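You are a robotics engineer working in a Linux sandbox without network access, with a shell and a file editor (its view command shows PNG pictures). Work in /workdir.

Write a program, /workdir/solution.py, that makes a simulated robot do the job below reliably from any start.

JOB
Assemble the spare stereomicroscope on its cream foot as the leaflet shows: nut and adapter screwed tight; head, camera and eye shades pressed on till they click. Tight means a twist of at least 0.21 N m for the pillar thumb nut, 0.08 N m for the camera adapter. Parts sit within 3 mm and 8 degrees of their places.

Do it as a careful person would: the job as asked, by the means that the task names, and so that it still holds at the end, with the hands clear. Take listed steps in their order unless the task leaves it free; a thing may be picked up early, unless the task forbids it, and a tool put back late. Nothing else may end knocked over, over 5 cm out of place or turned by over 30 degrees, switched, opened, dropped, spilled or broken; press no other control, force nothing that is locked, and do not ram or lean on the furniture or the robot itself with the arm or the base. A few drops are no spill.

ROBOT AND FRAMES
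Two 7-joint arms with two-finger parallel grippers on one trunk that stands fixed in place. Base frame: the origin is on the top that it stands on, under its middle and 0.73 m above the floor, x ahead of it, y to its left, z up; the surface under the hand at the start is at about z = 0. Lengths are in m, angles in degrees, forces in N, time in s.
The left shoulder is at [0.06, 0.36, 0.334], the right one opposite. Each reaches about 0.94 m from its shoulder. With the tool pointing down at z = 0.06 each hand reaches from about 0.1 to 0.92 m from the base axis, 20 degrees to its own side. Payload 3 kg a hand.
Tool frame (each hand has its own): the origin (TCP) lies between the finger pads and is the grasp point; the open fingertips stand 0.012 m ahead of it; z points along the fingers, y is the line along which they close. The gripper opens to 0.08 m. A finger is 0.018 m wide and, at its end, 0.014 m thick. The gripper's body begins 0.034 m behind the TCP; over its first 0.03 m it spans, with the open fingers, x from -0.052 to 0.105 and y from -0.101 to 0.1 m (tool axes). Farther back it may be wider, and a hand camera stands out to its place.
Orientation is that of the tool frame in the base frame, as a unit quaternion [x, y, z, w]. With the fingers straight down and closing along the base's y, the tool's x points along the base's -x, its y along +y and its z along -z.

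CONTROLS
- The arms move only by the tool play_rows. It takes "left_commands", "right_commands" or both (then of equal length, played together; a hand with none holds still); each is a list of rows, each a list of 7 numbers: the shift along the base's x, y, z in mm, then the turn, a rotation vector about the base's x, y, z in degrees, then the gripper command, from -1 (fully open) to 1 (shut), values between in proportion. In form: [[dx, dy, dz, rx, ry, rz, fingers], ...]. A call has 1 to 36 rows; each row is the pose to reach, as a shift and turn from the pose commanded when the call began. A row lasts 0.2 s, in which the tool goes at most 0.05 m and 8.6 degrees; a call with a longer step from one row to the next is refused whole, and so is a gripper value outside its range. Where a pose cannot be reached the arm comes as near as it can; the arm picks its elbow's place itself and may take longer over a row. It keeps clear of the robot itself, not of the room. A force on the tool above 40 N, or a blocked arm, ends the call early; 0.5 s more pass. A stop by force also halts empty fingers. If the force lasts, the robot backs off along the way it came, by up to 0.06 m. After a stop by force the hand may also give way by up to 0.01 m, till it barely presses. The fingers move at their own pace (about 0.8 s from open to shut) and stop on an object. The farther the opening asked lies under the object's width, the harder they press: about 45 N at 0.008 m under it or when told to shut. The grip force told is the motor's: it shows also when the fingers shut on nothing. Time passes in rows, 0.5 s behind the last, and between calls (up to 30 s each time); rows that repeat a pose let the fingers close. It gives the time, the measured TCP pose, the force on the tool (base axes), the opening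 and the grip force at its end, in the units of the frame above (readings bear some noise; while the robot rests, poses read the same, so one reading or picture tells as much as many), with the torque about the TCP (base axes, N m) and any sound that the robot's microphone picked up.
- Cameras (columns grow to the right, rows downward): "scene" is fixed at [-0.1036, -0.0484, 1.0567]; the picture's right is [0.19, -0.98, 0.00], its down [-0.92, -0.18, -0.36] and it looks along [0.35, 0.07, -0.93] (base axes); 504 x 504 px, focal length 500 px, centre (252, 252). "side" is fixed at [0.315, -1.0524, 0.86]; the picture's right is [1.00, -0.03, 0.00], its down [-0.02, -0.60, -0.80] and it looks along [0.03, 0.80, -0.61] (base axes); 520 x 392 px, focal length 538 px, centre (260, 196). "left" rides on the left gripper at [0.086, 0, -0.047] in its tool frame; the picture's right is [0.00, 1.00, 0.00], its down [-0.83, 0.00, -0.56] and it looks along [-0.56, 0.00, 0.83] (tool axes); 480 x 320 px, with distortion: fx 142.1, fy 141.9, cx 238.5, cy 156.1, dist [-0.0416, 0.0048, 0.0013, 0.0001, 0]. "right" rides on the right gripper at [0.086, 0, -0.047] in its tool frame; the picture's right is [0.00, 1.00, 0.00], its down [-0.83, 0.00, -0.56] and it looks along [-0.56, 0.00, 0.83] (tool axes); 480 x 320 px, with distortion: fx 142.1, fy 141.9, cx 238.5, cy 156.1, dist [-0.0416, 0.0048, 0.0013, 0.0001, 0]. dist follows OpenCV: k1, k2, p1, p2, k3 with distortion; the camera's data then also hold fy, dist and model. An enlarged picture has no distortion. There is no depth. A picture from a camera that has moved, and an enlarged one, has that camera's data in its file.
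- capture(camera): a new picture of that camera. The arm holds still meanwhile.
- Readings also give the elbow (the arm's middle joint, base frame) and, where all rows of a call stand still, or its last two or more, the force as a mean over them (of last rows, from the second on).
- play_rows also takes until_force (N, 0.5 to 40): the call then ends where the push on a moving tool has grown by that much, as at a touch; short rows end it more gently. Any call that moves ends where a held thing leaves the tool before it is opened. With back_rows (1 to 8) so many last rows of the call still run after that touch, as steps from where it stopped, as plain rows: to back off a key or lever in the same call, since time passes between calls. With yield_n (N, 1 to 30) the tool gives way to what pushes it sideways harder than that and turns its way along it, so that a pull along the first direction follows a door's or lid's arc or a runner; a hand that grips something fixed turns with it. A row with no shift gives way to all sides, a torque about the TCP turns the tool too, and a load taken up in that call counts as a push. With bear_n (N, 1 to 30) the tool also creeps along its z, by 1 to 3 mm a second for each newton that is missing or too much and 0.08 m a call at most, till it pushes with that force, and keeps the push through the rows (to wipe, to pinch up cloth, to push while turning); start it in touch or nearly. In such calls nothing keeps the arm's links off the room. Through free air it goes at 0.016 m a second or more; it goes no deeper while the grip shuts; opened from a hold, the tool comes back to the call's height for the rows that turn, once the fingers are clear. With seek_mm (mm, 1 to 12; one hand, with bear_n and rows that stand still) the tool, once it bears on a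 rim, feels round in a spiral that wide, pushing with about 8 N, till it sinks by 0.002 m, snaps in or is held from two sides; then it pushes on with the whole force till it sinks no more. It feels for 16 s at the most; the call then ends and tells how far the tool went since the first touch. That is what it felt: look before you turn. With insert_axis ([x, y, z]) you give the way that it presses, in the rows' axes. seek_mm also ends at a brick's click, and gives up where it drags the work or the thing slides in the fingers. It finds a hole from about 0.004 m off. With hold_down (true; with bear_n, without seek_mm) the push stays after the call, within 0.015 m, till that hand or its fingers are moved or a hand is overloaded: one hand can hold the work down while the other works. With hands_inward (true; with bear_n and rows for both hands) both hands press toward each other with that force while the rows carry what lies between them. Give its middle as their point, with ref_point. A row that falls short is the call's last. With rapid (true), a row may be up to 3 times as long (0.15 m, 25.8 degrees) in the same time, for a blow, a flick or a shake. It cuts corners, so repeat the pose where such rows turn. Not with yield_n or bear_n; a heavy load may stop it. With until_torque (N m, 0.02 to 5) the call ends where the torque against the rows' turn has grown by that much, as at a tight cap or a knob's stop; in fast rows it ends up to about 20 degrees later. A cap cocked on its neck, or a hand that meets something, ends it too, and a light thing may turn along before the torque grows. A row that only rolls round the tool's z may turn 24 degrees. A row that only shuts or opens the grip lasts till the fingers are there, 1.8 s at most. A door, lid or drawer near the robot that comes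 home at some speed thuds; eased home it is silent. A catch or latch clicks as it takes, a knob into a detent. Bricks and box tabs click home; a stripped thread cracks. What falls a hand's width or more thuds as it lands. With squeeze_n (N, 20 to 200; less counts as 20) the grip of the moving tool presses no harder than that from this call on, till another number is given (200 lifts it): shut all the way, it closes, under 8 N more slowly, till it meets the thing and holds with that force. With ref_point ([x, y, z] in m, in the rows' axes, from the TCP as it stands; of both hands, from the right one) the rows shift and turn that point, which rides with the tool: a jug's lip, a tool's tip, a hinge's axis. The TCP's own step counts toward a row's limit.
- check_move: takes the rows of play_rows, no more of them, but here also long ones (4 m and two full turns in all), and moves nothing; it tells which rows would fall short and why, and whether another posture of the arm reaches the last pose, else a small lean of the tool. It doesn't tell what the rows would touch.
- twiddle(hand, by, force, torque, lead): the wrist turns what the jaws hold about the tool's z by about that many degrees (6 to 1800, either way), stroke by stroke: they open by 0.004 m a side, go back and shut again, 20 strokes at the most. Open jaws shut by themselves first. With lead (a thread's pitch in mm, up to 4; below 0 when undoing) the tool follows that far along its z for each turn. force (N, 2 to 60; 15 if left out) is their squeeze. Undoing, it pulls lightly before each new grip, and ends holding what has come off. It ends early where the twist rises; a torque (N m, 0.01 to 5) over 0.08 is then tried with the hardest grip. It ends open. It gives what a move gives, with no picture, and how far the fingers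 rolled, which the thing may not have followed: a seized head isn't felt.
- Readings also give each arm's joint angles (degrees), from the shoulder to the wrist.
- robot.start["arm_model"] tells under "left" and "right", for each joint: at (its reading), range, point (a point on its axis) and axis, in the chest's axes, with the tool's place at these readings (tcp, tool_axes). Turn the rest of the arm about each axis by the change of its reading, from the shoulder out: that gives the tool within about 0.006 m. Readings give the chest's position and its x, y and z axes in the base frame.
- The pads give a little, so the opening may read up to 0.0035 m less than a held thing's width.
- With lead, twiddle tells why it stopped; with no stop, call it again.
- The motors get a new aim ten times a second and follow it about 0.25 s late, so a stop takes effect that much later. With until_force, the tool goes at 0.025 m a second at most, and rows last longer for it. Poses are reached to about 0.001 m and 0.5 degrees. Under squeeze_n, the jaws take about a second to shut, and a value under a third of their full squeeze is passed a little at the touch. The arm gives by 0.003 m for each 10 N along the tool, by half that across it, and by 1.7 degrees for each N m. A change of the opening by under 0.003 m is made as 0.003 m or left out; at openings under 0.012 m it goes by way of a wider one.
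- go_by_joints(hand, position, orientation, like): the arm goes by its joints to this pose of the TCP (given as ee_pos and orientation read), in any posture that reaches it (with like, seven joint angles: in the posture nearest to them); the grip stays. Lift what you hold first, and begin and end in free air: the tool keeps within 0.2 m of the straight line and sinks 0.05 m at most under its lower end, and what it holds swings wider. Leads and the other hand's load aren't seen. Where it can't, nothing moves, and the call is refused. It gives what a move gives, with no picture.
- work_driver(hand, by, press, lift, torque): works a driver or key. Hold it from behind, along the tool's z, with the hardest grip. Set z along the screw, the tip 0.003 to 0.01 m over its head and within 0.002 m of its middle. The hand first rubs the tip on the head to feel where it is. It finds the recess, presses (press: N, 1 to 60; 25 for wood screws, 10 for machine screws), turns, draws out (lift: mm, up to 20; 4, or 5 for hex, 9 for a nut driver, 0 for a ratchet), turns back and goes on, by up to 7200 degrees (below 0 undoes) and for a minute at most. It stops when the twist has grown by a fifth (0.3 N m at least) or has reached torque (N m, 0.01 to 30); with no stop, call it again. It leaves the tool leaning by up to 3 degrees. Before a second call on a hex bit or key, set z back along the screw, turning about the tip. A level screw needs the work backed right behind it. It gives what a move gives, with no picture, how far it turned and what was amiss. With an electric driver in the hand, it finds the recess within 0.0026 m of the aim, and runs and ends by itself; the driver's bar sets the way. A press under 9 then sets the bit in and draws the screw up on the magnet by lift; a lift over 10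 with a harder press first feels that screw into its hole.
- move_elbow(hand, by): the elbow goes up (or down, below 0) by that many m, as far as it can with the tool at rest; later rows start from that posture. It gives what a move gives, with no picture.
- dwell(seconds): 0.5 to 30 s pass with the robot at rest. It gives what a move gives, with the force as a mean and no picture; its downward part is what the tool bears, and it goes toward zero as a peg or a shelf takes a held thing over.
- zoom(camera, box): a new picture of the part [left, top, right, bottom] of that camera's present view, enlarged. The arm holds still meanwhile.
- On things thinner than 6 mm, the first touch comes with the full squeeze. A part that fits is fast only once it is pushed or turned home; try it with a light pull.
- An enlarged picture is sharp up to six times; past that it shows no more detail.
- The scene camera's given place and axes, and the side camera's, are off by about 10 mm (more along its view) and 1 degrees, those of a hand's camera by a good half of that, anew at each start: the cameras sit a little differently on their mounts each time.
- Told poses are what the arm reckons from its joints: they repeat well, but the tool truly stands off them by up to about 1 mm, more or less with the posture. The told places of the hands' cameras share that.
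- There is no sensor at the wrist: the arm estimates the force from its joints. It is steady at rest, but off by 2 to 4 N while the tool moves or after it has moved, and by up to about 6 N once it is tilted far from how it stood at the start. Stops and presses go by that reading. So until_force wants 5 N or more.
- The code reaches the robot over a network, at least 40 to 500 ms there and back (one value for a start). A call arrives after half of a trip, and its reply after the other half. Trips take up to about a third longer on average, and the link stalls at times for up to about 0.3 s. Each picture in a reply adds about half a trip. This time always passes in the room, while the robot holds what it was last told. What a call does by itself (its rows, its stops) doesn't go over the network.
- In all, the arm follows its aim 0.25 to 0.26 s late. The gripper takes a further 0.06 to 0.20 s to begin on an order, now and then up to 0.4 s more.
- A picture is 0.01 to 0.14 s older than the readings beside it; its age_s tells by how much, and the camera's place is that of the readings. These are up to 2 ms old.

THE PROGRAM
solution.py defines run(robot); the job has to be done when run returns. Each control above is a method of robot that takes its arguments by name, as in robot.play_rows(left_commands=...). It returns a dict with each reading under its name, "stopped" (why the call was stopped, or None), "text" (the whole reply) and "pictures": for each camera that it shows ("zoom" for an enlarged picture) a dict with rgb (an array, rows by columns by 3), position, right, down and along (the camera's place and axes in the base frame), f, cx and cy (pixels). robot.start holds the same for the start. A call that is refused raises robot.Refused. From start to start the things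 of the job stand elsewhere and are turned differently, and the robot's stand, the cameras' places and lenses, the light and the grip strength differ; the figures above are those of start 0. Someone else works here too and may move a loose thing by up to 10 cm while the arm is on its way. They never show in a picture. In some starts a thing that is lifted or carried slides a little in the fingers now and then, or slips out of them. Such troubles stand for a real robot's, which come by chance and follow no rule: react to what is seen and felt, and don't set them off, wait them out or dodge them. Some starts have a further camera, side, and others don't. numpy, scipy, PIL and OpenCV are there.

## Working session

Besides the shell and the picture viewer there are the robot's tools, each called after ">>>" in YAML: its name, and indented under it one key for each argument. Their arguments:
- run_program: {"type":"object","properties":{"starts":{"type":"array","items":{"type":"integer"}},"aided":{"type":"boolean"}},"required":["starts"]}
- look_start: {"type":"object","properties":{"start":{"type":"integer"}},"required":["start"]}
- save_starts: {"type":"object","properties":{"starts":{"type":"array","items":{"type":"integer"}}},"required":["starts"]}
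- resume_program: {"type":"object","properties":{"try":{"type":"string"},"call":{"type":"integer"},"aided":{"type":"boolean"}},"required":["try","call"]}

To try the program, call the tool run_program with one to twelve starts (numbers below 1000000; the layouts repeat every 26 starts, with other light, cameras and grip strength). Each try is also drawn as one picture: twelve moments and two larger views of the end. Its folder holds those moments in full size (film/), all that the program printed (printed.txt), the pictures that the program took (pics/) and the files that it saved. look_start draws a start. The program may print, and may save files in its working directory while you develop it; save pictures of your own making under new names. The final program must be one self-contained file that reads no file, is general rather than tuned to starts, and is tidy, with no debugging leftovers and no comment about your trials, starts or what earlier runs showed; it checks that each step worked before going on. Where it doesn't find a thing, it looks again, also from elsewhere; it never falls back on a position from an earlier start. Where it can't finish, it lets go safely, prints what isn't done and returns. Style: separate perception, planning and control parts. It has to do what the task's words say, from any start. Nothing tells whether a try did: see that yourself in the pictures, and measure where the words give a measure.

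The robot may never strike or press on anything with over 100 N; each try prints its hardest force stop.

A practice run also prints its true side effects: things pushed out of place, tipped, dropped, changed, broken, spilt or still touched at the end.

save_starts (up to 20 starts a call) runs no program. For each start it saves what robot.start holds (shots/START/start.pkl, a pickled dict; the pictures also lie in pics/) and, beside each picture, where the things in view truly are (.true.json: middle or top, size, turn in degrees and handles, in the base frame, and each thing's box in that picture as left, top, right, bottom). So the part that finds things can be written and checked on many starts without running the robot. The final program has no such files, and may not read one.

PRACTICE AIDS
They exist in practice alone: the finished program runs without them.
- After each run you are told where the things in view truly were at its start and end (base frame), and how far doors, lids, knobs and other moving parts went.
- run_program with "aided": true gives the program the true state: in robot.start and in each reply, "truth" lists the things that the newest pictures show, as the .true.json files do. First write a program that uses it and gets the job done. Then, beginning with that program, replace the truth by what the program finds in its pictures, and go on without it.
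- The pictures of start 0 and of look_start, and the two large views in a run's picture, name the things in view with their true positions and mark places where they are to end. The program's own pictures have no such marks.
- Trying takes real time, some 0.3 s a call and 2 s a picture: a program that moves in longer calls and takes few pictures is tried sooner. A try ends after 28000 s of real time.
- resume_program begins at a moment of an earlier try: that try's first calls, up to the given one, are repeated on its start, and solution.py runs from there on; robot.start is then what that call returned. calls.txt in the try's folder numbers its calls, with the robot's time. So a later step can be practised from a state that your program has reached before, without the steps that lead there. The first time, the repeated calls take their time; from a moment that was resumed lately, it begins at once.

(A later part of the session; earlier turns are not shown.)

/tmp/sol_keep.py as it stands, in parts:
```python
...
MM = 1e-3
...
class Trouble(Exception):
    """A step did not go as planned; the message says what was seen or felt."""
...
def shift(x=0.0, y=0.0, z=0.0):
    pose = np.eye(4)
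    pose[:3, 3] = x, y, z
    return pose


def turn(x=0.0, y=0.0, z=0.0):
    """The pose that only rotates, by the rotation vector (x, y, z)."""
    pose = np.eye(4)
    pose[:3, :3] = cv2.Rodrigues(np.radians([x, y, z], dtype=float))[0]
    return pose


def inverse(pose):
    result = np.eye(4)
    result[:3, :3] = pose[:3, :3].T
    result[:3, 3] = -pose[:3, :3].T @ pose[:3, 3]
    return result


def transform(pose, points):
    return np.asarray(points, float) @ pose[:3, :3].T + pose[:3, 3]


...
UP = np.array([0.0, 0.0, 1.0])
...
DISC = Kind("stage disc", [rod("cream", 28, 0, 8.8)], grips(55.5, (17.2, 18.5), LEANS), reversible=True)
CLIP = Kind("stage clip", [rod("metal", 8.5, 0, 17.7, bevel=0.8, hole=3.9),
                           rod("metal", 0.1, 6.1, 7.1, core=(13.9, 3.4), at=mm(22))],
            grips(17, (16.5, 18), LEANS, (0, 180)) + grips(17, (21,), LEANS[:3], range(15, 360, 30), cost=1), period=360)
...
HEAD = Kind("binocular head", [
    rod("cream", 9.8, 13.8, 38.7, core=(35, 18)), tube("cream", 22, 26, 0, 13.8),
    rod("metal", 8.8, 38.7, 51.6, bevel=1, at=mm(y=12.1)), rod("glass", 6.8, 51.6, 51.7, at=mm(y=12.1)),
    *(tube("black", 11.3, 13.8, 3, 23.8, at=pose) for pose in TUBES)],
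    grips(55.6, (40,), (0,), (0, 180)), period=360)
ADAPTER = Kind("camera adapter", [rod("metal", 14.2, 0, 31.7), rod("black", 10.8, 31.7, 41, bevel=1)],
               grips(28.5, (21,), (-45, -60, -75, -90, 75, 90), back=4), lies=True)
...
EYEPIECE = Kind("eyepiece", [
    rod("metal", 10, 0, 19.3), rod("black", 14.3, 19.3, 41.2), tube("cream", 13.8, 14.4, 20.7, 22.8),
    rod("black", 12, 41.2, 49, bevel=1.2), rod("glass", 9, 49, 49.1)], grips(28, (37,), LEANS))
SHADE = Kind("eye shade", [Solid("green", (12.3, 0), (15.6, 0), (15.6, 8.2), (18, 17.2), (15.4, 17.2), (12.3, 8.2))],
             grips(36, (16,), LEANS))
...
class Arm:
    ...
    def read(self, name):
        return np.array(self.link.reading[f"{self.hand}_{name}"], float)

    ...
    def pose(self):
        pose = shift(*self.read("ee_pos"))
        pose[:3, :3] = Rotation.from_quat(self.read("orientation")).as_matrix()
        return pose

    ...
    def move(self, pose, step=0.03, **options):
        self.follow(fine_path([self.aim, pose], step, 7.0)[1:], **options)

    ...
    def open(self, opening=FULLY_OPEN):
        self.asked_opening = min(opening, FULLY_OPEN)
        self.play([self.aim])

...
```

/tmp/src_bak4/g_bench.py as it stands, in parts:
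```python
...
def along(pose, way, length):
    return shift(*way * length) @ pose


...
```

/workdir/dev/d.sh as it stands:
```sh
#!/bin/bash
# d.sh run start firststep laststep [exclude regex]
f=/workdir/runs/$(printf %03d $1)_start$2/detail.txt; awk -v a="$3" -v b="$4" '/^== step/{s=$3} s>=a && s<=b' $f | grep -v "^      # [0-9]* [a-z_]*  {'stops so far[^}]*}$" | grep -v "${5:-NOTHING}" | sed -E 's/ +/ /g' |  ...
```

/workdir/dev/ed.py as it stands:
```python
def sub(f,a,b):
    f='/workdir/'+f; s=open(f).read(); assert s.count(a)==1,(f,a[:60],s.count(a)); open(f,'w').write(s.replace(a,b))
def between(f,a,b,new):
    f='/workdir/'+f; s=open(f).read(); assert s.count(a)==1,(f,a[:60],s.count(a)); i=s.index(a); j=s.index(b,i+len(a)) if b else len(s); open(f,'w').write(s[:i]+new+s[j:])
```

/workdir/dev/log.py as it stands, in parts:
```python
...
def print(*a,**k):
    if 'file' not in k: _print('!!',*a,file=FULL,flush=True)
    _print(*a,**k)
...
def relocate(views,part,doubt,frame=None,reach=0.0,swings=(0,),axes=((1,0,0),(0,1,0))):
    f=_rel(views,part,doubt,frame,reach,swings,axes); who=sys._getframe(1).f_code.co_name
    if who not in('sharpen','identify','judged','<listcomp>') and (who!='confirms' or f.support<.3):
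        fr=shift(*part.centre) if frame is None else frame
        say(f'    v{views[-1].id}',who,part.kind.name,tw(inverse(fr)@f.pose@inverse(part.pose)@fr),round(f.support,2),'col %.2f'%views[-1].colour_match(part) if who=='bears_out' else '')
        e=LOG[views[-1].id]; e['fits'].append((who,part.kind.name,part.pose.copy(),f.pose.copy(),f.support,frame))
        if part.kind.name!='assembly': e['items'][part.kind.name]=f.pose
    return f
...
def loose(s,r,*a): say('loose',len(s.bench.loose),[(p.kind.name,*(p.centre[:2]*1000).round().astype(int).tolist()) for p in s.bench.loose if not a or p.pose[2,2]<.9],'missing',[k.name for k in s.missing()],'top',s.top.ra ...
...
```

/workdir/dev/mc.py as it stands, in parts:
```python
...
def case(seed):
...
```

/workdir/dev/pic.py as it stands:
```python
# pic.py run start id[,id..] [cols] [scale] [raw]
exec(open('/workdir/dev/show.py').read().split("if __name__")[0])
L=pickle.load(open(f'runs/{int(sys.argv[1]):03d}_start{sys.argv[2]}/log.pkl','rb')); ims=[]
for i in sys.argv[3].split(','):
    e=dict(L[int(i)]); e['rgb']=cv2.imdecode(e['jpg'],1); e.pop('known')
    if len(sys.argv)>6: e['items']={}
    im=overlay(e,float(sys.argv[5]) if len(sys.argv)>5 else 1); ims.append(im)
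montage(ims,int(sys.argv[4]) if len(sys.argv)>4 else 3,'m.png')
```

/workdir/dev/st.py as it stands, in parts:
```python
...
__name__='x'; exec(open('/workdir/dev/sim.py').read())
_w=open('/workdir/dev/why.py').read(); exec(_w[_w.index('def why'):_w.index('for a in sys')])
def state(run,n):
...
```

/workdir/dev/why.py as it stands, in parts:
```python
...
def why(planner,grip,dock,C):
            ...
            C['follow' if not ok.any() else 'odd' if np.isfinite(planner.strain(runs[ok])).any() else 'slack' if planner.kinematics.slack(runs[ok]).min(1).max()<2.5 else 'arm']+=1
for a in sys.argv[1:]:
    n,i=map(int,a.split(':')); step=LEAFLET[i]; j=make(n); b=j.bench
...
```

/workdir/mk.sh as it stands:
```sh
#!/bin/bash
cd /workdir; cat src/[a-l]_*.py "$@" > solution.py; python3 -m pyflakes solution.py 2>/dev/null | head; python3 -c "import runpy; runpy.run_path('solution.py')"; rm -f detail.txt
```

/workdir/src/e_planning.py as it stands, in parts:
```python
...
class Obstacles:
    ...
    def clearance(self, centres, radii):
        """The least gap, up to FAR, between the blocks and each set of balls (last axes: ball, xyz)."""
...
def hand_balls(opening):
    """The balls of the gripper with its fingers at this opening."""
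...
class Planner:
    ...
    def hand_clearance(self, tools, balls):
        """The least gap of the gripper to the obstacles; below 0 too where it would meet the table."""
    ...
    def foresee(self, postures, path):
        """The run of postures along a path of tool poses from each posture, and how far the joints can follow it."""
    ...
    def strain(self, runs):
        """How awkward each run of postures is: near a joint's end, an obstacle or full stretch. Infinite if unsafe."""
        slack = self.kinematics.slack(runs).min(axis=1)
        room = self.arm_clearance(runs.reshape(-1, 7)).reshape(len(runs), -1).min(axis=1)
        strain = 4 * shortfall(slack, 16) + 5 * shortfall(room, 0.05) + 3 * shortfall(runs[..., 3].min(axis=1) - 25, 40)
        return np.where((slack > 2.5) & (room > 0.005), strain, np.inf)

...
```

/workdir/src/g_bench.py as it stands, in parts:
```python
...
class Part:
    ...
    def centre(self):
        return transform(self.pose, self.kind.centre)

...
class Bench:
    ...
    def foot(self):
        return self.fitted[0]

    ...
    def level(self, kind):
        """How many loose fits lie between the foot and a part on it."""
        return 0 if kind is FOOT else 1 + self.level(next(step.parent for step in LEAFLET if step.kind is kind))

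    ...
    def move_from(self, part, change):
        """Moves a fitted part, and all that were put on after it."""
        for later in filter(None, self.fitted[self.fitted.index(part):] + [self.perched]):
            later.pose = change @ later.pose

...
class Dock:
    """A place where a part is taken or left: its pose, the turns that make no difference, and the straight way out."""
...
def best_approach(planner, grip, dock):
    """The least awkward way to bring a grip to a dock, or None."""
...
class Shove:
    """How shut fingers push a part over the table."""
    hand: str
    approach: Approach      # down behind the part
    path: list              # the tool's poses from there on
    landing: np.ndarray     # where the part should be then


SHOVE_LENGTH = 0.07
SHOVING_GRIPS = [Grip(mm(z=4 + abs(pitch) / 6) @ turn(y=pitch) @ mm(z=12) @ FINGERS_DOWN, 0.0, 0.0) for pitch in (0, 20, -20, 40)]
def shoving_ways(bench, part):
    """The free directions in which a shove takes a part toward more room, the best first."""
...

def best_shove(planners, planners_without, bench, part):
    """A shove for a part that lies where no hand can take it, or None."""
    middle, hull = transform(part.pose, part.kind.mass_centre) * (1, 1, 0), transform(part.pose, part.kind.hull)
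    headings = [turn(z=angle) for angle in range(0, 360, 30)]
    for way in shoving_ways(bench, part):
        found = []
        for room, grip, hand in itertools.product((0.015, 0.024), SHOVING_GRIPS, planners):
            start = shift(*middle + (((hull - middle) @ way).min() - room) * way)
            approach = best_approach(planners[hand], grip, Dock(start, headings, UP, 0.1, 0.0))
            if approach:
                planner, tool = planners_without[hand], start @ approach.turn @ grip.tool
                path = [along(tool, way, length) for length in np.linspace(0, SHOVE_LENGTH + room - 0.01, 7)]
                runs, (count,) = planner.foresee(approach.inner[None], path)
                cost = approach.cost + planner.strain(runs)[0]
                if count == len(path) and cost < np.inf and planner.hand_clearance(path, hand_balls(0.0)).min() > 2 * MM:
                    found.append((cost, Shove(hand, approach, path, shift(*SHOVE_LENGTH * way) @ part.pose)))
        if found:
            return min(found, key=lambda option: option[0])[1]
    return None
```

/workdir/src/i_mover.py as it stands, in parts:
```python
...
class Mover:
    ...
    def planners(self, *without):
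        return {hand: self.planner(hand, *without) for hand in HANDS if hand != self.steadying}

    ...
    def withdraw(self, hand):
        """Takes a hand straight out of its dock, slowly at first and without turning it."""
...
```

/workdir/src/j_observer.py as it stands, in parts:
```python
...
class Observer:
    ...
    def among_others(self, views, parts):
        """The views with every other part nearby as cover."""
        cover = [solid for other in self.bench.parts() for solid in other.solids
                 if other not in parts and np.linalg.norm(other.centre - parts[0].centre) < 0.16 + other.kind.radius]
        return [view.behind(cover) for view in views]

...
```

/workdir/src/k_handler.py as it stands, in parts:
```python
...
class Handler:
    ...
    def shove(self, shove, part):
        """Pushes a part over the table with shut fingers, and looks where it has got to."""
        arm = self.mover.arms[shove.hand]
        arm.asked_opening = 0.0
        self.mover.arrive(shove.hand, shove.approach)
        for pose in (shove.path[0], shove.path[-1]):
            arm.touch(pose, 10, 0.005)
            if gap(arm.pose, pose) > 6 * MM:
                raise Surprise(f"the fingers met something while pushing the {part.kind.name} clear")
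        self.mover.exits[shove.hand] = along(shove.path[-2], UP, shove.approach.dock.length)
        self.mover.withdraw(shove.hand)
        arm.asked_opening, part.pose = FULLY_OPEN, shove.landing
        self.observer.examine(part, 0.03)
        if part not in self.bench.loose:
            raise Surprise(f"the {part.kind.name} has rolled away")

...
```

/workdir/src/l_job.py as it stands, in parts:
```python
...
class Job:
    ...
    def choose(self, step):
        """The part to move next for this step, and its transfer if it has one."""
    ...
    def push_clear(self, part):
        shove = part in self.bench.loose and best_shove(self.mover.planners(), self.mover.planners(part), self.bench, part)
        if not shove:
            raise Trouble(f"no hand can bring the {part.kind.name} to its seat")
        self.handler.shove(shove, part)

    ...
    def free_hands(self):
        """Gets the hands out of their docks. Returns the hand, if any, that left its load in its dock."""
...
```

```bash
cd /workdir; export OMP_NUM_THREADS=1 OPENBLAS_NUM_THREADS=1; cat > /tmp/e1.py <<'E'
exec(open('/workdir/dev/ed.py').read())
f='src/g_bench.py'
between(f,'def best_shove(','',r'''def best_shove(planners, planners_without, bench, part):
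    """A shove for a part that lies where no hand can take it, or None."""
    middle, hull = transform(part.pose, part.kind.mass_centre) * (1, 1, 0), transform(part.pose, part.kind.hull)
    headings = [turn(z=angle) for angle in range(0, 360, 30)]
    for way in shoving_ways(bench, part):
        found = []
        for room, grip, hand in itertools.product((0.015, 0.024), SHOVING_GRIPS, planners):
            start, planner = shift(*middle + (((hull - middle) @ way).min() - room) * way), planners_without[hand]
            paths = [np.array([along(start @ choice @ grip.tool, way, length)
                               for length in np.linspace(0, SHOVE_LENGTH + room - 0.01, 7)]) for choice in headings]
            free = planner.hand_clearance(paths, hand_balls(0.0)).min(axis=1) > 2 * MM
            dock = Dock(start, list(itertools.compress(headings, free)), UP, 0.1, 0.0, hull=start[None, :3, 3] + 0.01 * UP)
            approach = free.any() and best_approach(planners[hand], grip, dock)
            if approach:
                path = next(path for path, choice in zip(paths, headings) if choice is approach.turn)
                runs, (count,) = planner.foresee(approach.inner[None], path)
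                cost = approach.cost + planner.strain(runs)[0]
                found += [(cost, Shove(hand, approach, path, shift(*SHOVE_LENGTH * way) @ part.pose))] * (
                    count == len(path) and cost < np.inf)
        if found:
            return min(found, key=lambda option: option[0])[1]
    return None
''')
sub(f,'''                found += [(cost, Shove(hand, approach, path, shift(*SHOVE_LENGTH * way) @ part.pose))] * (
                    count == len(path) and cost < np.inf)
''','''                if count == len(path) and cost < np.inf:
                    found.append((cost, Shove(hand, approach, path, shift(*SHOVE_LENGTH * way) @ part.pose)))
''')
sub(f,"    path: list              # the tool's","    path: np.ndarray        # the tool's")
sub('src/k_handler.py','''        self.mover.exits[shove.hand] = along(shove.path[-2], UP, shove.approach.dock.length)
        self.mover.withdraw(shove.hand)
''','''        arm.move(shove.path[0])
        self.mover.withdraw(shove.hand)
''')
E
python3 /tmp/e1.py; ./mk.sh; (python3 dev/mc.py x 25 26 & python3 dev/mc.py x 113 136; wait)
```

```text
113 FAIL 3 stage clip rest 8 far [-20. 230.   7.]  6 s
25 FAIL 6 stage clip rest 2 far [496.  15.   8.]  6 s
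136 FAIL 12 stage clip rest 1 far [164. 392.   8.]  6 s
26 FAIL 11 light ring rest 1 far [466. -50.  28.]  49 s
```

```bash
cd /workdir; export OMP_NUM_THREADS=1 OPENBLAS_NUM_THREADS=1; cat > dev/t_x.py <<'E'
import sys; sys.argv=sys.argv[:1]; __name__='x'
exec(open('/workdir/dev/mc.py').read())
_w=open('/workdir/dev/why.py').read(); exec(_w[_w.index('def why'):_w.index('for a in sys')])
for seed in (136,113):
    j,step,part,n,i,ri,far=case(seed); W=shoving_ways(j.bench,part); print(seed,part.kind.name,part.centre,part.pose[:3,0],[round(np.degrees(np.arctan2(w[1],w[0]))) for w in W])
    print([(p.kind.name,(p.centre[:2]*1000).round()) for p in j.bench.loose if np.linalg.norm(p.centre-part.centre)<.2])
    middle, hull = transform(part.pose, part.kind.mass_centre) * (1, 1, 0), transform(part.pose, part.kind.hull)
    pl=j.mover.planner('left')
    for way in W:
            C=Counter()
            for room in (.015,.024):
                start = shift(*middle + (((hull - middle) @ way).min() - room) * way)
                for g in SHOVING_GRIPS: why(pl,g,Dock(start,[turn(z=a) for a in range(0,360,30)],UP,.1,0.,hull=start[None,:3,3]+.01*UP),C)
            print('  ',way,start[:2,3],dict(C))
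E
python3 dev/t_x.py
```

```text
136 stage clip [0.16 0.39 0.01] [ 0.45  0.89 -0.  ] [-40, -20, -60, 0, 20, 40, 60, -80, 80]
[('pillar thumb nut', array([160., 222.])), ('stage clip', array([164., 392.]))]
   [ 0.77 -0.64  0.  ] [0.13 0.4 ] {'finger': 130, 'body': 17}
   [ 0.94 -0.34  0.  ] [0.13 0.39] {'finger': 128}
   [ 0.5  -0.87  0.  ] [0.14 0.42] {'body': 70, 'finger': 84}
   [1. 0. 0.] [0.12 0.38] {'finger': 108}
   [0.94 0.34 0.  ] [0.12 0.37] {'finger': 102}
   [0.77 0.64 0.  ] [0.13 0.36] {'finger': 118}
   [0.5  0.87 0.  ] [0.14 0.35] {'finger': 134, 'body': 8}
   [ 0.17 -0.98  0.  ] [0.15 0.43] {'body': 135, 'finger': 29}
   [0.17 0.98 0.  ] [0.15 0.35] {'finger': 103, 'body': 48}
113 stage clip [-0.02  0.23  0.01] [ 0.56  0.76 -0.32] [-60, -40, -80, -20, -100, 0, -120, -140]
[('stage clip', array([-20., 230.])), ('focus wheel', array([167., 299.]))]
   [ 0.5  -0.87  0.  ] [-0.05  0.26] {'body': 64, 'finger': 101}
   [ 0.77 -0.64  0.  ] [-0.05  0.24] {'finger': 52, 'body': 112, 'OK': 1, 'arm': 3}
   [ 0.17 -0.98  0.  ] [-0.04  0.27] {'finger': 117}
   [ 0.94 -0.34  0.  ] [-0.06  0.23] {'body': 106, 'finger': 48, 'OK': 7, 'arm': 4, 'noIK': 2, 'follow': 1}
   [-0.17 -0.98  0.  ] [-0.02  0.27] {'finger': 99}
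   [1. 0. 0.] [-0.06  0.22] {'body': 100, 'finger': 48, 'OK': 9, 'arm': 5, 'noIK': 2, 'slack': 2, 'follow': 1, 'odd': 1}
   [-0.5  -0.87  0.  ] [0.   0.27] {'finger': 107}
   [-0.77 -0.64  0.  ] [0.02 0.26] {'finger': 144, 'body': 18}
```

```bash
cd /workdir; export OMP_NUM_THREADS=1 OPENBLAS_NUM_THREADS=1; cat > dev/t_x.py <<'E'
import sys; B=sys.argv[1:]; sys.argv=sys.argv[:1]; __name__='x'
exec(open('/workdir/dev/mc.py').read())
for seed in range(int(B[0]),int(B[1])):
    j,step,part,n,i,ri,far=case(seed)
    near=Obstacles(j.bench.room+[b for p in j.bench.fixtures+j.bench.fitted for b in p.blocks]).clearance(transform(part.pose,part.kind.hull),0.)
    if near>.04: print(seed,'roomy',flush=True); continue
    for p in [p for p in j.bench.loose if p.kind is step.kind and p is not part]: j.bench.loose.remove(p)
    t=time.time(); p,T=j.choose(step)
    r='ok' if T else 'SHOVE' if best_shove(j.mover.planners(),j.mover.planners(part),j.bench,part) else 'FAIL'
    print(seed,r,n,part.kind.name,ri,far,(part.centre*1000).round(),(j.bench.foot.pose[:2,3]*1000).round(),round(near*1000),round(time.time()-t),flush=True)
E
(timeout 570 python3 dev/t_x.py 200 600 > /tmp/a.txt 2>&1 & timeout 570 python3 dev/t_x.py 600 1000 > /tmp/b.txt 2>&1; wait); cat /tmp/a.txt /tmp/b.txt | awk '{print $2}' | sort | uniq -c;  grep -hv " ok \|roomy" /tmp/a.txt /tmp/b.txt | cut -c1-150
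```

```text
      4 FAIL
      3 SHOVE
    120 ok
    407 roomy
233 SHOVE 1 stage clip 8 False [341. 102.   7.] [378. -18.] 33 1
244 SHOVE 12 stage clip 8 False [248. 195.   7.] [373. 128.] 27 1
279 FAIL 7 stage disc 1 False [106. 447.  28.] [383. 157.] 3 4
297 SHOVE 2 stage clip 8 True [252.  95.   7.] [373. 145.] 25 1
782 FAIL 1 stage disc 0 True [140. 279.   4.] [378. -18.] 14 3
789 FAIL 7 stage clip 9 True [513. 364.   7.] [383. 157.] 13 1
801 FAIL 6 stage clip 3 True [482.  -8.  15.] [343.  56.] 8 3
```

```bash
cd /workdir; cat > dev/shv.py <<'E'

# development only: shoves some parts, then stops
_do=Job.do
def do(s,step):
    for kind in (DISC,CLIP,ADAPTER,EYEPIECE,HEAD,SHADE):
        part=next(p for p in s.bench.loose if p.kind is kind); before=part.centre
        try: s.push_clear(part); print('shoved',kind.name,(before*1000).round(),(part.centre*1000).round(),round(part.pose[2,2],2))
        except Trouble as t: print(t); s.free_hands()
    raise Trouble('end of test')
Job.do=do
E
./mk.sh dev/log.py dev/shv.py
```

```text
(no output)
```

>>> run_program:
  starts: [9]
  aided: true

```text
start 9: the program ran to its end; ended at 566 s after 237 calls; force stops 0; side effects: none; picture: runs/044_start9/film.png
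truly, at the start (base frame, m): microscope foot middle [0.375, -0.086, 0.076], turned -97.0 degrees; stage disc middle [0.352, 0.063, 0.005], turned 87.0 degrees; stage clip middle [0.211, 0.322, 0.009], turned -24.0 degrees; stage clip middle [0.101, 0.083, 0.009], turned -17.0 degrees; stop collar middle [0.162, -0.007, 0.012], turned -38.0 degrees; focus arm middle [0.426, 0.225, 0.024], turned -19.0 degrees; blue focus wheel middle [0.337, 0.396, 0.01], turned 27.0 degrees; blue focus wheel middle [0.54, 0.267, 0.01], turned 82.0 degrees; yellow-banded light ring middle [0.142, -0.214, 0.018], turned 89.0 degrees; zoom objective middle [0.185, -0.115, 0.044], turned 20.0 degrees; ribbed zoom ring middle [0.176, -0.445, 0.01], turned 40.0 degrees; eyepiece middle [0.5, -0.336, 0.025], turned -180.0 degrees; eyepiece middle [0.42, -0.336, 0.025], turned 101.0 degrees; pillar thumb nut middle [0.439, -0.21, 0.01], turned -148.0 degrees; binocular head middle [0.325, -0.274, 0.035], turned -155.0 degrees; camera adapter middle [0.363, -0.403, 0.015], turned -96.0 degrees
truly, at the end (base frame, m): microscope foot middle [0.375, -0.086, 0.076], turned -97.0 degrees; stage disc middle [0.309, 0.117, 0.005], turned 67.0 degrees; stage clip middle [0.218, 0.247, 0.009], turned -26.0 degrees; stage clip middle [0.101, 0.083, 0.009], turned -17.0 degrees; stop collar middle [0.162, -0.007, 0.012], turned -38.0 degrees; focus arm middle [0.426, 0.225, 0.024], turned -19.0 degrees; blue focus wheel middle [0.337, 0.396, 0.01], turned 27.0 degrees; blue focus wheel middle [0.54, 0.267, 0.01], turned 82.0 degrees; yellow-banded light ring middle [0.142, -0.214, 0.018], turned 89.0 degrees; zoom objective middle [0.185, -0.115, 0.044], turned 20.0 degrees; ribbed zoom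 ring middle [0.176, -0.445, 0.01], turned 40.0 degrees; eyepiece middle [0.5, -0.336, 0.025], turned -180.0 degrees; eyepiece middle [0.35, -0.363, 0.014], turned 90.0 degrees; pillar thumb nut middle [0.442, -0.2, 0.01], turned -167.0 degrees; binocular head middle [0.274, -0.253, 0.035], turned -120.0 degrees; camera adapter middle [0.295, -0.426, 0.015], turned 3.0 degrees
shoved stage disc [352.  63.   4.] [309. 119.   4.] 1.0
shoved stage clip [210. 320.   9.] [218. 247.   9.] 1.0
shoved camera adapter [ 362. -403.   14.] [ 294. -426.   14.] -0.0
shoved eyepiece [ 419. -337.   25.] [ 350. -363.   14.] -0.01
shoved binocular head [ 324. -273.   35.] [ 273. -253.   35.] 1.0
shoved eye shade [ 426. -278.    9.] [ 411. -212.    9.] 1.0
Stopped: end of test. Not fitted: stage disc, stage clip, stage clip, stop collar, focus arm, pillar thumb nut, focus wheel, focus wheel, light ring, zoom objective, zoom ring, binocular head, camera adapter, camera, eyepiece, eyepiece, eye shade, eye shade.
calls 237 t 565.5 cpu 87
```

```bash
cd /workdir; export OMP_NUM_THREADS=1 OPENBLAS_NUM_THREADS=1; python3 dev/pic.py 41 6 96,97 2 1.4 >/dev/null; cat src/c_vision.py; grep -h "find_fitted binocular" runs/04[12]_start*/detail.txt | sed -E 's/ +/ /g' | awk '{gsub(/[][]/," "); a=$(NF-1); if (a>4||a<-4||$NF<0.3) print}'
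```

```text
# ======================================================================================
# Perception: fitting solids to the edges in a picture
# ======================================================================================

def camera_pose(picture):
    pose = shift(*picture["position"])
    pose[:3, :3] = Rotation.from_matrix(np.array([picture["right"], picture["down"], picture["along"]]).T).as_matrix()
    return pose


def lookup(image, pixels):
    """Interpolates an image at an array of (column, row) places; 0 outside it."""
    grid = np.asarray(pixels, np.float32).reshape(len(pixels), -1, 2) - 0.5
    return cv2.remap(image, grid, None, cv2.INTER_LINEAR).reshape(np.shape(pixels)[:-1] + image.shape[2:])


class View:
    """An undistorted picture with the camera's pose. `cover` lists solids, in the base frame, that hide things.

    A stitched picture may have gaps: its "known" mask tells which pixels hold something.
    """
    DIRECTIONS = 8

    def __init__(self, picture, pose, cover=(), wood=None):
        self.pose, self.cover, self.wood = pose, list(cover), wood
        self.focal, self.centre = picture["f"], np.array([picture["cx"], picture["cy"]])
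        self.rgb = cv2.GaussianBlur(picture["rgb"].astype(np.float32), (0, 0), 0.8)
        self.size = np.array(self.rgb.shape[1::-1])
        known = picture.get("known", np.ones(self.rgb.shape[:2], np.uint8))
        self.known = cv2.erode(known, np.ones((9, 9), np.uint8), borderValue=0) > 0
        self.slopes = [cv2.Sobel(self.rgb, -1, *order, scale=1 / 8) * self.known[..., None] for order in ((1, 0), (0, 1))]
        grain = np.median(np.sqrt((self.slopes[0] ** 2 + self.slopes[1] ** 2).sum(axis=2))[self.known])
        self.faint = 1.5 * grain + 1.0
        self.edge_maps = {}

    @property
    def eye(self):
        return self.pose[:3, 3]

    def behind(self, solids):
        """The same view with more cover."""
        twin = copy.copy(self)
        twin.cover = self.cover + list(solids)
        return twin

    def project(self, points):
        local = transform(inverse(self.pose), points)
        return self.centre + self.focal * local[..., :2] / np.maximum(local[..., 2:], 1e-3)

    def shows(self, pixels):
        places = np.clip(pixels, 0, self.size - 1).astype(int)
        return self.known[places[..., 1], places[..., 0]]

    def on_level(self, pixels, height=0.0):
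        """Where the rays through these pixels meet a level plane."""
        flat = (np.asarray(pixels, float) - self.centre) / self.focal
        rays = np.concatenate([flat, np.ones_like(flat[..., :1])], axis=-1) @ self.pose[:3, :3].T
        return self.eye + rays * (height - self.eye[2]) / np.minimum(rays[..., 2:], -1e-3)

    def pixel_size(self, point):
        return transform(inverse(self.pose), point)[2] / self.focal

    def clarity(self, slope):
        """From 0 for no edge to 1 for a plain one."""
        return slope ** 2 / (slope ** 2 + self.faint ** 2)

    def edge_map(self, spread):
        """For each direction, how plain an edge that runs across it is within `spread` pixels of each pixel."""
        if spread not in self.edge_maps:
            across, down = self.slopes
            xx, xy, yy = ((a * b).sum(axis=2) for a, b in ((across, across), (across, down), (down, down)))
            xx, xy, yy = (cv2.GaussianBlur(term, (0, 0), 0.8) for term in (xx, xy, yy))
            slope = np.sqrt(np.hypot(xx - yy, 2 * xy))
            plain = self.clarity(slope / 2) * (slope >= 0.6 * cv2.dilate(slope, np.ones((5, 5), np.uint8)))
            doubled = np.arctan2(2 * xy, xx - yy)
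            disc = cv2.getStructuringElement(cv2.MORPH_ELLIPSE, (2 * spread + 1,) * 2)
            maps = [plain * np.maximum(np.cos(doubled - 2 * np.pi * k / self.DIRECTIONS), 0) ** 3
                    for k in range(self.DIRECTIONS)]
            self.edge_maps[spread] = np.array([cv2.GaussianBlur(cv2.dilate(m, disc), (0, 0), spread / 2 + 0.5)
                                               for m in maps])
        return self.edge_maps[spread]

    def colouring(self, paints):
        """For each of the paints, how well each pixel matches it, from 0 to 1."""
        red, green, blue = np.moveaxis(np.log(self.rgb + 8) - self.wood, -1, 0)
        level = (red + green + blue) / 3
        return np.array([np.clip(np.minimum(level - least, greatest - level) / 0.3 + 0.5, 0, 1)
                         / (1 + (np.hypot(red - green - redness, blue - green - blueness) / stray) ** 4)
                         for redness, blueness, stray, least, greatest in paints.values()], np.float32)

    @cached_property
    def foreground(self):
        """How unlike both the wood and the mat each pixel is. Where those two meet counts as ground."""
        grounds = self.colouring(GROUNDS)
        seam = np.minimum(*(cv2.dilate(ground, np.ones((7, 7), np.uint8)) for ground in grounds[:2]))
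        return 1 - np.maximum(grounds.max(axis=0), seam)

    @cached_property
    def paint_maps(self):
        return self.colouring(PAINTS) * self.foreground

    def open_pixels(self):
        """Which pixels hold something other than the cover."""
        mask = self.known.astype(np.uint8)
        for solid in self.cover:
            corners = solid.corners(10 * MM)
            corners[:, 2] = np.minimum(corners[:, 2], self.eye[2] - 0.02)
            cv2.fillConvexPoly(mask, cv2.convexHull(self.project(corners).astype(np.int32)), 0)
        return mask > 0

    def patches(self, kind, pose):
        """Points on the faces that a part turns to the camera (base frame), and their paints."""
        points, paints = kind.skin
        points = transform(pose, points)
        order = np.argsort(np.linalg.norm(points - self.eye, axis=1))
        cell = 1.9 * kind.grain / self.pixel_size(transform(pose, kind.centre))
        nearest = order[np.unique(self.project(points[order]) // cell @ (1, 1000), return_index=True)[1]]
        return points[nearest], paints[nearest]

    def colour_match(self, part):
        """How well the visible faces of a part match its paints, from 0 to 1."""
        points, paints = self.patches(part.kind, part.pose)
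        seen = self.unhidden([], np.eye(4), points)
        columns, rows = self.project(points[seen]).astype(int).T
        return self.paint_maps[paints[seen], rows, columns].sum() / max(len(rows), 1)

    def unhidden(self, solids, pose, points):
        """Which of a part's points (part frame) are in the picture and not hidden."""
        seen = self.shows(self.project(transform(pose, points)))
        eye = transform(inverse(pose), self.eye)
        for solid in list(solids) + placed(self.cover, inverse(pose)):
            seen[seen] = ~solid.hides(points[seen], eye)
        return seen

    def outline(self, solids, pose, spacing=7):
        """The visible edge points of a part (part frame), with their pixels and the edges' normals there."""
        eye = transform(inverse(pose), self.eye)
        step = spacing * self.pixel_size(transform(pose @ solids[0].at, (0, 0, solids[0].top)))
        points, tangents = (np.concatenate(group) for group in zip(*(s.edges(eye, abs(step)) for s in solids)))
        seen = self.unhidden(solids, pose, points)
        points, tangents = points[seen], tangents[seen]
        pixels = self.project(transform(pose, points))
        along = unit(self.project(transform(pose, points + 0.1 * MM * tangents)) - pixels)
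        return points, pixels, along[:, ::-1] * (1, -1)

    def nearest_edges(self, pixels, normals, reach):
        """How far along each normal the likeliest edge lies, and how plain it is."""
        offsets = np.arange(-reach - 1, reach + 1.1, 0.5)
        tangents = normals[:, ::-1] * (1, -1)
        probes = (pixels[:, None, None] + offsets[:, None, None] * normals[:, None, None]
                  + np.array([-2, 0, 2])[:, None] * tangents[:, None, None])
        across, down = (lookup(slope, probes).mean(axis=2) for slope in self.slopes)
        slope, sideways = (np.linalg.norm(across * v[:, None, :1] + down * v[:, None, 1:], axis=2)
                           for v in (normals, tangents))
        before, middle, after = slope[:, :-2], slope[:, 1:-1], slope[:, 2:]
        plain = self.clarity(np.maximum(middle - 1.5 * sideways[:, 1:-1], 0)) * ((middle > before) & (middle >= after))
        pick = np.arange(len(pixels)), (plain * middle ** 0.3 * np.exp(-(offsets[1:-1] / reach) ** 2)).argmax(axis=1)
        bend = np.minimum(before[pick] - 2 * middle[pick] + after[pick], -1e-6)
        return offsets[1:-1][pick[1]] + np.clip(0.25 * (before[pick] - after[pick]) / bend, -0.5, 0.5), plain[pick]


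def camera_matrix(picture):
    return np.array([[picture["f"], 0, picture["cx"] - 0.5], [0, picture["f"], picture["cy"] - 0.5], [0, 0, 1]])


def stitched(pictures, low, high):
    """Joins pictures taken from one place into one that looks straight down, a pixel to each mm of the table."""
    x, y, z = pictures[0]["position"]
    size = tuple(int(side / MM) for side in np.subtract(high, low)[::-1])
    whole = dict(position=(x, y, z), right=(0, -1, 0), down=(-1, 0, 0), along=(0, 0, -1),
                 f=z / MM, cx=(high[1] - y) / MM, cy=(high[0] - x) / MM)
    rays = camera_pose(whole)[:3, :3] @ np.linalg.inv(camera_matrix(whole))
    total = np.zeros(size[::-1] + (4,), np.float32)
    for picture in pictures:
        rgb = picture["rgb"].astype(np.float32)
        weight = np.outer(*(np.hanning(side) + 0.01 for side in rgb.shape[:2])).astype(np.float32)[..., None]
        warp = camera_matrix(picture) @ camera_pose(picture)[:3, :3].T @ rays
        total += cv2.warpPerspective(np.dstack([rgb * weight, weight]), warp, size,
                                     flags=cv2.INTER_LINEAR | cv2.WARP_INVERSE_MAP)
    weight = total[..., 3:]
    return dict(whole, rgb=(total[..., :3] / np.maximum(weight, 1e-6)).astype(np.uint8),
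                known=(weight[..., 0] > 5e-5).astype(np.uint8))


@dataclass
class Fit:
    pose: np.ndarray
    support: float = 0.0                # the share of the visible edges that the pictures bear out
    information: np.ndarray = None      # inverse covariance of a shift (m) and turn (radians) in the part frame
    count: int = 0                      # of the points tried on those edges

    @property
    def evidence(self):
        """Rates fits of different shapes: an edge that is seen counts far more than one that is not."""
        return self.count * (self.support - 0.2)


def nudged(pose, twist):
    return pose @ shift(*twist[:3]) @ turn(*np.degrees(twist[3:]))


def twist_between(start, end):
    change = inverse(start) @ end
    return np.append(change[:3, 3], np.radians(rotation_between(np.eye(4), change)))


def search(view, solids, poses, reach, axes=((1, 0, 0), (0, 1, 0))):
    """The pose that best lines up with the edges, among these poses shifted by up to `reach` along two axes."""
    best = Fit(poses[0], -1.0)
    for pose in poses:
        points, pixels, normals = view.outline(solids, pose, spacing=10)
        if len(points) < 8:
            continue
        every = len(points) // 160 + 1
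        points, pixels, normals = transform(pose, points[::every]), pixels[::every], normals[::every]
        pixel = view.pixel_size(points.mean(axis=0))
        spread = int(np.clip(reach / pixel / 30, 1, 4))
        count = int(min(reach / pixel / spread / 1.5, 30)) + 1
        steps = np.linspace(-reach, reach, 2 * count + 1)
        shifts = np.stack(np.meshgrid(steps, steps), axis=-1).reshape(-1, 2)
        flow = np.array([view.project(points + MM * np.array(axis)) - pixels for axis in axes]) / MM
        places = (pixels + (shifts @ flow.reshape(2, -1)).reshape(len(shifts), -1, 2)).astype(int)
        places = np.clip(places, 0, view.size - 1)
        bins = np.round(np.arctan2(normals[:, 1], normals[:, 0]) / np.pi * View.DIRECTIONS).astype(int)
        scores = view.edge_map(spread)[bins % View.DIRECTIONS, places[..., 1], places[..., 0]].mean(axis=1)
        if scores.max() > best.support:
            best = Fit(shift(*shifts[scores.argmax()] @ np.array(axes)) @ pose, float(scores.max()))
    return best


def refine(views, solids, pose, doubt, prior=None, reaches=(5, 4, 3, 2, 1.5, 1.5)):
    """Pulls a part's edges onto those in the views.

    `doubt` tells how far the pose may differ from `prior`: along the part's axes in mm, about them in degrees.
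    """
    prior = pose if prior is None else prior
    stiffness = np.diag(1 / np.append(np.multiply(doubt[:3], MM), np.radians(doubt[3:])) ** 2)
    fit = Fit(pose, 0.0, stiffness)
    for reach in reaches:
        rows, misses, plain = [], [], []
        for view in views:
            points, pixels, normals = view.outline(solids, fit.pose)
            if len(points) < 8:
                continue
            offsets, clarity = view.nearest_edges(pixels, normals, reach)
            flow = np.array([view.project(transform(fit.pose, points + 0.1 * MM * axis)) - pixels for axis in np.eye(3)])
            lever = np.einsum("anp,np->na", flow, normals) / (0.1 * MM)
            rows.append(np.hstack([lever, np.cross(points, lever)]))
            misses.append(offsets)
            plain.append(clarity)
        if not rows:
            return Fit(fit.pose, 0.0, stiffness)
        rows, misses, plain = np.concatenate(rows), np.concatenate(misses), np.concatenate(plain)
        step, pull = np.zeros(6), stiffness @ twist_between(fit.pose, prior)
        for _ in range(4):
            weights = 0.5 * plain / (1 + ((misses - rows @ step) / (0.35 * reach)) ** 2) ** 2
            information = (rows.T * weights) @ rows
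            step = np.linalg.solve(information + stiffness, (rows.T * weights) @ misses + pull)
        support = float(np.mean(plain * (np.abs(misses - rows @ step) < 1.0)))
        fit = Fit(nudged(fit.pose, step), support, information, len(misses))
    return fit


def relocate(views, part, doubt, frame=None, reach=0.0, swings=(0,), axes=((1, 0, 0), (0, 1, 0))):
    """Finds a part near where it was thought to be. Its freedom is told along and about the axes of `frame`:
    `doubt` as for refine, and a search by `reach` along two axes and by `swings` about the third."""
    frame = shift(*part.centre) if frame is None else frame
    relative = inverse(frame) @ part.pose
    solids, start = placed(part.kind.solids, relative), frame
    if reach:
        poses = [frame @ turn(*swing * np.cross(*axes)) for swing in swings]
        start = search(views[-1], solids, poses, reach, np.array(axes) @ frame[:3, :3].T).pose
    fit = refine(views, solids, start, doubt)
    return replace(fit, pose=fit.pose @ relative)


def convincing(support, colour_match):
    return (support - 0.2) * (colour_match + 0.15) > 0.04


def identify(views, kind, spot, reach):
    """The pose of a part that rests or leans on the table, on any of its sides, within reach of a spot; or None.
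    Views from postures far apart agree only roughly, so each may place the part for itself."""
    def judged(pose):
        pose = shift(z=-transform(pose, kind.hull)[:, 2].min()) @ pose
        fits = [relocate([view], Part(kind, pose), (3, 3, 0.2, 0.1, 0.1, 4), None, 5 * MM) for view in views]
        matches = [view.colour_match(Part(kind, fit.pose)) for fit, view in zip(fits, views)]
        return (np.dot([fit.evidence for fit in fits], matches),
                nudged(pose, np.median([twist_between(pose, fit.pose) for fit in fits], axis=0)),
                convincing(np.mean([fit.support for fit in fits]) - 0.05, np.mean(matches)))

    options = []
    for rest in kind.rests:
        period = kind.period if abs(rest[2, 2]) > 0.99 else 360
        poses = [shift(*spot) @ turn(z=angle) @ rest for angle in np.arange(0, period or 1, 10)]
        for view, sector in itertools.product(views[:2], np.array_split(poses, len(poses) // 13 + 1)):
            options.append(judged(search(view, kind.solids, sector, reach).pose))
    resting = leaning = max(options, key=lambda option: option[0])
    for step in (10, 7, 4, 2):
        pivot = shift(*transform(leaning[1], kind.centre))
        tilts = [pivot @ turn(step * np.cos(angle), step * np.sin(angle)) @ inverse(pivot) for angle in np.arange(6) * np.pi / 3]
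        leaning = max([leaning] + [judged(tilt @ leaning[1]) for tilt in tilts], key=lambda option: option[0])
    _, pose, sure = leaning if leaning[0] > 1.25 * resting[0] else resting
    return pose if sure else None
 v96 find_fitted binocular head   -4.9 0.3 -0. -0. -0. -23.9  0.56 
 v97 find_fitted binocular head  -0.1 -0. -0. 0. -0. 0.5  0.24 
 v98 find_fitted binocular head   4.1 0.7 -0. 0. 0. 23.7  0.75 
```

View /workdir/m.png

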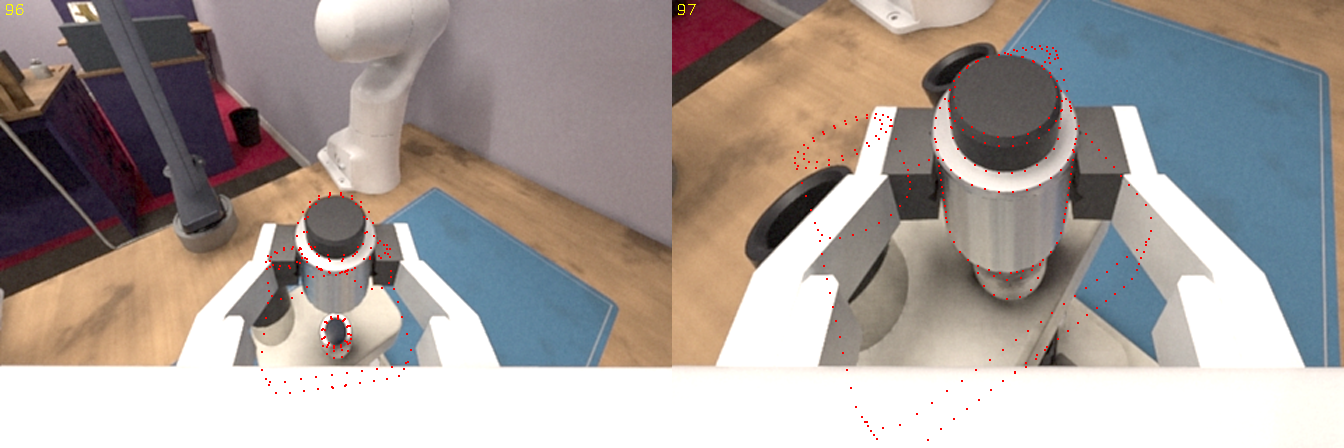

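```bash
cd /workdir; export OMP_NUM_THREADS=1 OPENBLAS_NUM_THREADS=1; cat > /tmp/e1.py <<'E'
exec(open('/workdir/dev/ed.py').read())
f='src/j_observer.py'
between(f,'''        """Finds a fitted part within its play''','''        if part.kind is HEAD:
            self.bench.head_turn''','''        """Finds a fitted part within its play, and moves the parts fitted after it along. The head is taken to have
        turned far only if the views show that better."""
        play = 0.5 + 1.5 * self.bench.level(part.kind)
        tilt = 1.0 if part.kind is EYEPIECE else 0.25
        doubt = (min(play, 2), min(play, 2), 0.5, tilt, tilt, 2 if part.kind.period else 0.01)
        views, reach = self.among_others(views, [part]), play * MM if roughly and play > 2 else 0
        fit = relocate(views, part, doubt, part.pose, reach)
        if part.kind is HEAD and roughly:
            turned = relocate(views, part, doubt, part.pose, reach, range(-24, 25, 4))
            fit = turned if turned.evidence > fit.evidence + 5 else fit
        self.bench.move_from(part, fit.pose @ inverse(part.pose))
''')
E
python3 /tmp/e1.py; W=200 dev/d.sh 42 11 3 3 "v[0-9]* \(find_l\|bears\|find_ass\)"; W=200 dev/d.sh 42 11 16 17 "v[0-9]* \(find_l\|bears\|find_ass\|find_fi\)" | head -24;  W=260 dev/d.sh 42 8 10 10 "v[0-9]* \(find_l\|bears\|find_ass\|find_fi\)"
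```

```text
== step 3 stop collar call 176 t 317.8 foot [327.9 -58.6 -92.8] head 0.0
 pick right [189. 253. 12.] up 1.00 grip [ 0. 0. 26. 0. 51. 0.] cost 3.6 0.2 0.9 [ 59. 37. 8. 103. 53. 64. 47.] [ 58. 15. -4. 116. -24. 95. -25.]
 feel 183 8 free [-0.2 0.5 -0.2 -0.2 -0.3 -0.3] [-1.4 -0.5 1.4]
 closed 184 30.0 28.2
 v40 find_fitted microscope foot [ 0.2 -0.2 0.1 0. 0.1 -0.3] 0.56 
 v41 find_fitted microscope foot [ 0.2 0.1 0.1 -0. 0. 0. ] 0.65 
 feel 192 7 free [ 0.7 -0.2 28.2 0.1 -0.1 0.1] [2.4 3.3 2.7]
 v42 find_fitted microscope foot [-0.3 0.3 -0.1 -0.2 -0. 0.2] 0.58 
 v42 find_on_seat stop collar [-0.2 0.1 -0.4 -0.1 0.1 -0.6] 0.68 
 ON SEAT stop collar [-0.2 0.1 3.6 -0.1 0.1 -0.6]
!! stop collar: the stop collar sits 4 mm high and 1 degrees off
 pick left [384. -62. 81.] up 1.00 grip [ 0. 0. 26. 0. 51. 0.] cost 7.9 2.5 0.9 [ 62. 30. 1. 91. -24. 104. -27.] [ 64. 31. -2. 91. -23. 103. -27.]
 v43 find_fitted microscope foot [-0.2 -0.2 -0.4 -0.1 0. -0.2] 0.63 
 v43 find_on_seat stop collar [ 0.1 0. -1.1 -0.4 0.2 -0.5] 0.69 
 ON SEAT stop collar [-0.4 -0.5 0.9 -0.4 0.2 -0.5]
 v44 find_fitted microscope foot [ 0.6 -0.3 0.4 0. -0.1 0.4] 0.54 
 v44 find_on_seat stop collar [ 0. -0.1 -0.8 0. -0.1 -0.8] 0.74 
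 ON SEAT stop collar [-0.3 -0.1 1.2 0. -0.1 -0.8]
 feel 208 8 free [ 0.3 0.1 0.4 0.3 -0.1 -0.3] [ 1.8 -0.6 2.2]
 closed 209 30.0 27.9
 v45 find_fitted microscope foot [ 0. 0. 0.1 -0.1 0. -0.2] 0.71 
 v46 find_fitted microscope foot [-0.3 -0.2 0. -0.1 -0. -0.1] 0.69 
 feel 218 7 free [-0.4 0.2 27.6 0. 0.1 -0. ] [1.6 3.1 2.2]
 v47 find_fitted microscope foot [-0.4 0.2 0.2 0.1 -0. -0.1] 0.62 
 v47 find_on_seat stop collar [-0. 0.1 -1.3 -0.8 0.3 -0.2] 0.81 
 ON SEAT stop collar [-0. -0.4 0.7 -0.8 0.3 -0.2]
== step 16 eye shade call 573 t 1367.1 foot [326.9 -60.2 -93. ] head 2.9
 pick right [ 393. -509. 9.] up 1.00 grip [ 0. 0. 16. 0. 15. 0.] cost 1.1 0.1 0.3 [-13. -1. -9. 157. -27. 33. -43.] [ 71. -41. 0. 158. -23. 69. 39.]
 ROUTE right True [ -4. -1. -18. 157. -27. 33. -43.] [-13. -1. -9. 157. -27. 33. -43.]
 feel 584 8 free [-0.4 -0.5 0.5 -0. 0.1 0. ] [-0.2 -0.2 0.1]
 closed 585 34.3 28.4
 feel 596 7 HALT [ 0.3 0.2 2.1 0.1 -0.2 0. ] [ 0.1 -0.3 0.9]
 feel 597 7 HALT [ 0.5 0. 2. 0.1 -0.2 -0.1] [-0.5 -0.8 1.7]
 feel 598 10.0 HALT [ 0.5 -0.1 1.8 0.1 -0.2 0. ] [-0.4 -0.2 2. ]
 # 599 play_rows {'heard': 'snap'}
 feel 599 14.0 HALT [ 0.3 -0.5 0.8 0.1 -0.2 0. ] [-0.4 -0.4 1.1]
== step 17 eye shade call 601 t 1429.2 foot [327.6 -58.8 -93. ] head 3.0
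 pick left [ 104. -240. 9.] up 1.00 grip [ 0. 0. 16. 0. -25. 0.] cost 6.6 5.0 0.4 [ 66. 23. 23. 135. 43. -1. -63.] [ 73. -16. -0. 137. -12. 70. -129.]
 # 617 play_rows {'left hand out of reach, approached as far as the arm can': "row 4 (row 4: the arm would meet the robot's body; short by 0.004 m and 0.0 degrees)"}
 feel 617 8 HALT [ 0.3 -0.5 -13. 0. 0. 0.2] [-1.2 -0.4 0.2]
 # 618 play_rows {'left hand out of reach, approached as far as the arm can': "row 1 (row 1: the arm would meet the robot's body; short by 0.004 m and 0.0 degrees)"}
 feel 618 8 HALT [ 0.3 -0.4 -13.1 0. 0. 0.2] [-1.2 -0.5 0.3]
!! eye shade: the fingers met something on their way to the eye shade
follow False [327.6 -58.8 0. 0. 0. -93. ]
loose 1 [] missing [] top [-0.05 -0.61 0.73 0.54] easel [array([496.5, -40. , 0.1])]
 pick right [ 104. -241. 9.] up 1.00 grip [ 0. 0. 16. 0. 51. 0.] cost 8.0 5.4 0.0 [100. 11. -25. 156. 3. 65. -5.] [ 73. -8. -6. 127. -4. 96. 33.]
 feel 666 8 free [ 0. -0.1 -0.4 0. 0. 0. ] [0.6 2.9 2.8]
 closed 667 34.3 28.2
 feel 676 7 HALT [0.6 0.2 2. 0.1 0.1 0.1] [-1.1 0.4 2.2]
 feel 677 7 HALT [ 1.2 0.1 2. -0.1 -0. 0. ] [-0.9 0.5 2.5]
== step 10 zoom ring call 388 t 857.1 foot [360.9 10.7 -90.3] head 0.0
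 pick left [ 194. -269. 10.] up 1.00 grip [ 0. 0. 18. 0. 15. 0.] cost 5.2 3.8 0.7 [ 43. 35. 34. 116. -25. 24. -193.] [ 44. -6. 11. 135. -8. 64. -31.]
 # 392 play_rows {'left hand out of reach, approached as far as the arm can': "row 3 (row 3: the arm would meet the robot's body; short by 0.022 m and 0.0 degrees)"}
!! zoom ring: the left arm was held up: left hand out of reach, approached as far as the arm can
follow False [360.9 10.7 0. 0. 0. -90.3]
loose 8 [('camera adapter', 92, 4)] missing [] top [-0.05 -0.62 0.73 0.64] easel [array([509. , -16.5, 0.3])]
 pick left [ 194. -271. 10.] up 1.00 grip [ 0. 0. 18. 0. 30. 0.] cost 8.7 2.7 1.5 [45. 47. 33. 90. 1. 65. 57.] [ 42. -10. 1. 143. 38. 55. 63.]
 feel 448 8 free [-0.1 0.1 -0.9 0.1 0.1 -0.4] [ 0.8 -2. 0. ]
 closed 449 54.8 35.0
 feel 460 7 HALT [ 0.8 -0.5 -0.7 -0.1 -0.2 0. ] [-0.6 -1.3 -0.1]
 feel 461 7 HALT [ 0.6 -0.5 -0.7 -0. -0. -0. ] [ 1.1 -1.1 0. ]
 v82 find_on_seat zoom ring [ 0. 0.1 -0.8 -0.2 -0. 0. ] 0.6 
 ON SEAT zoom ring [ 0. 0.1 -0.8 -0.2 -0. 0. ]
```

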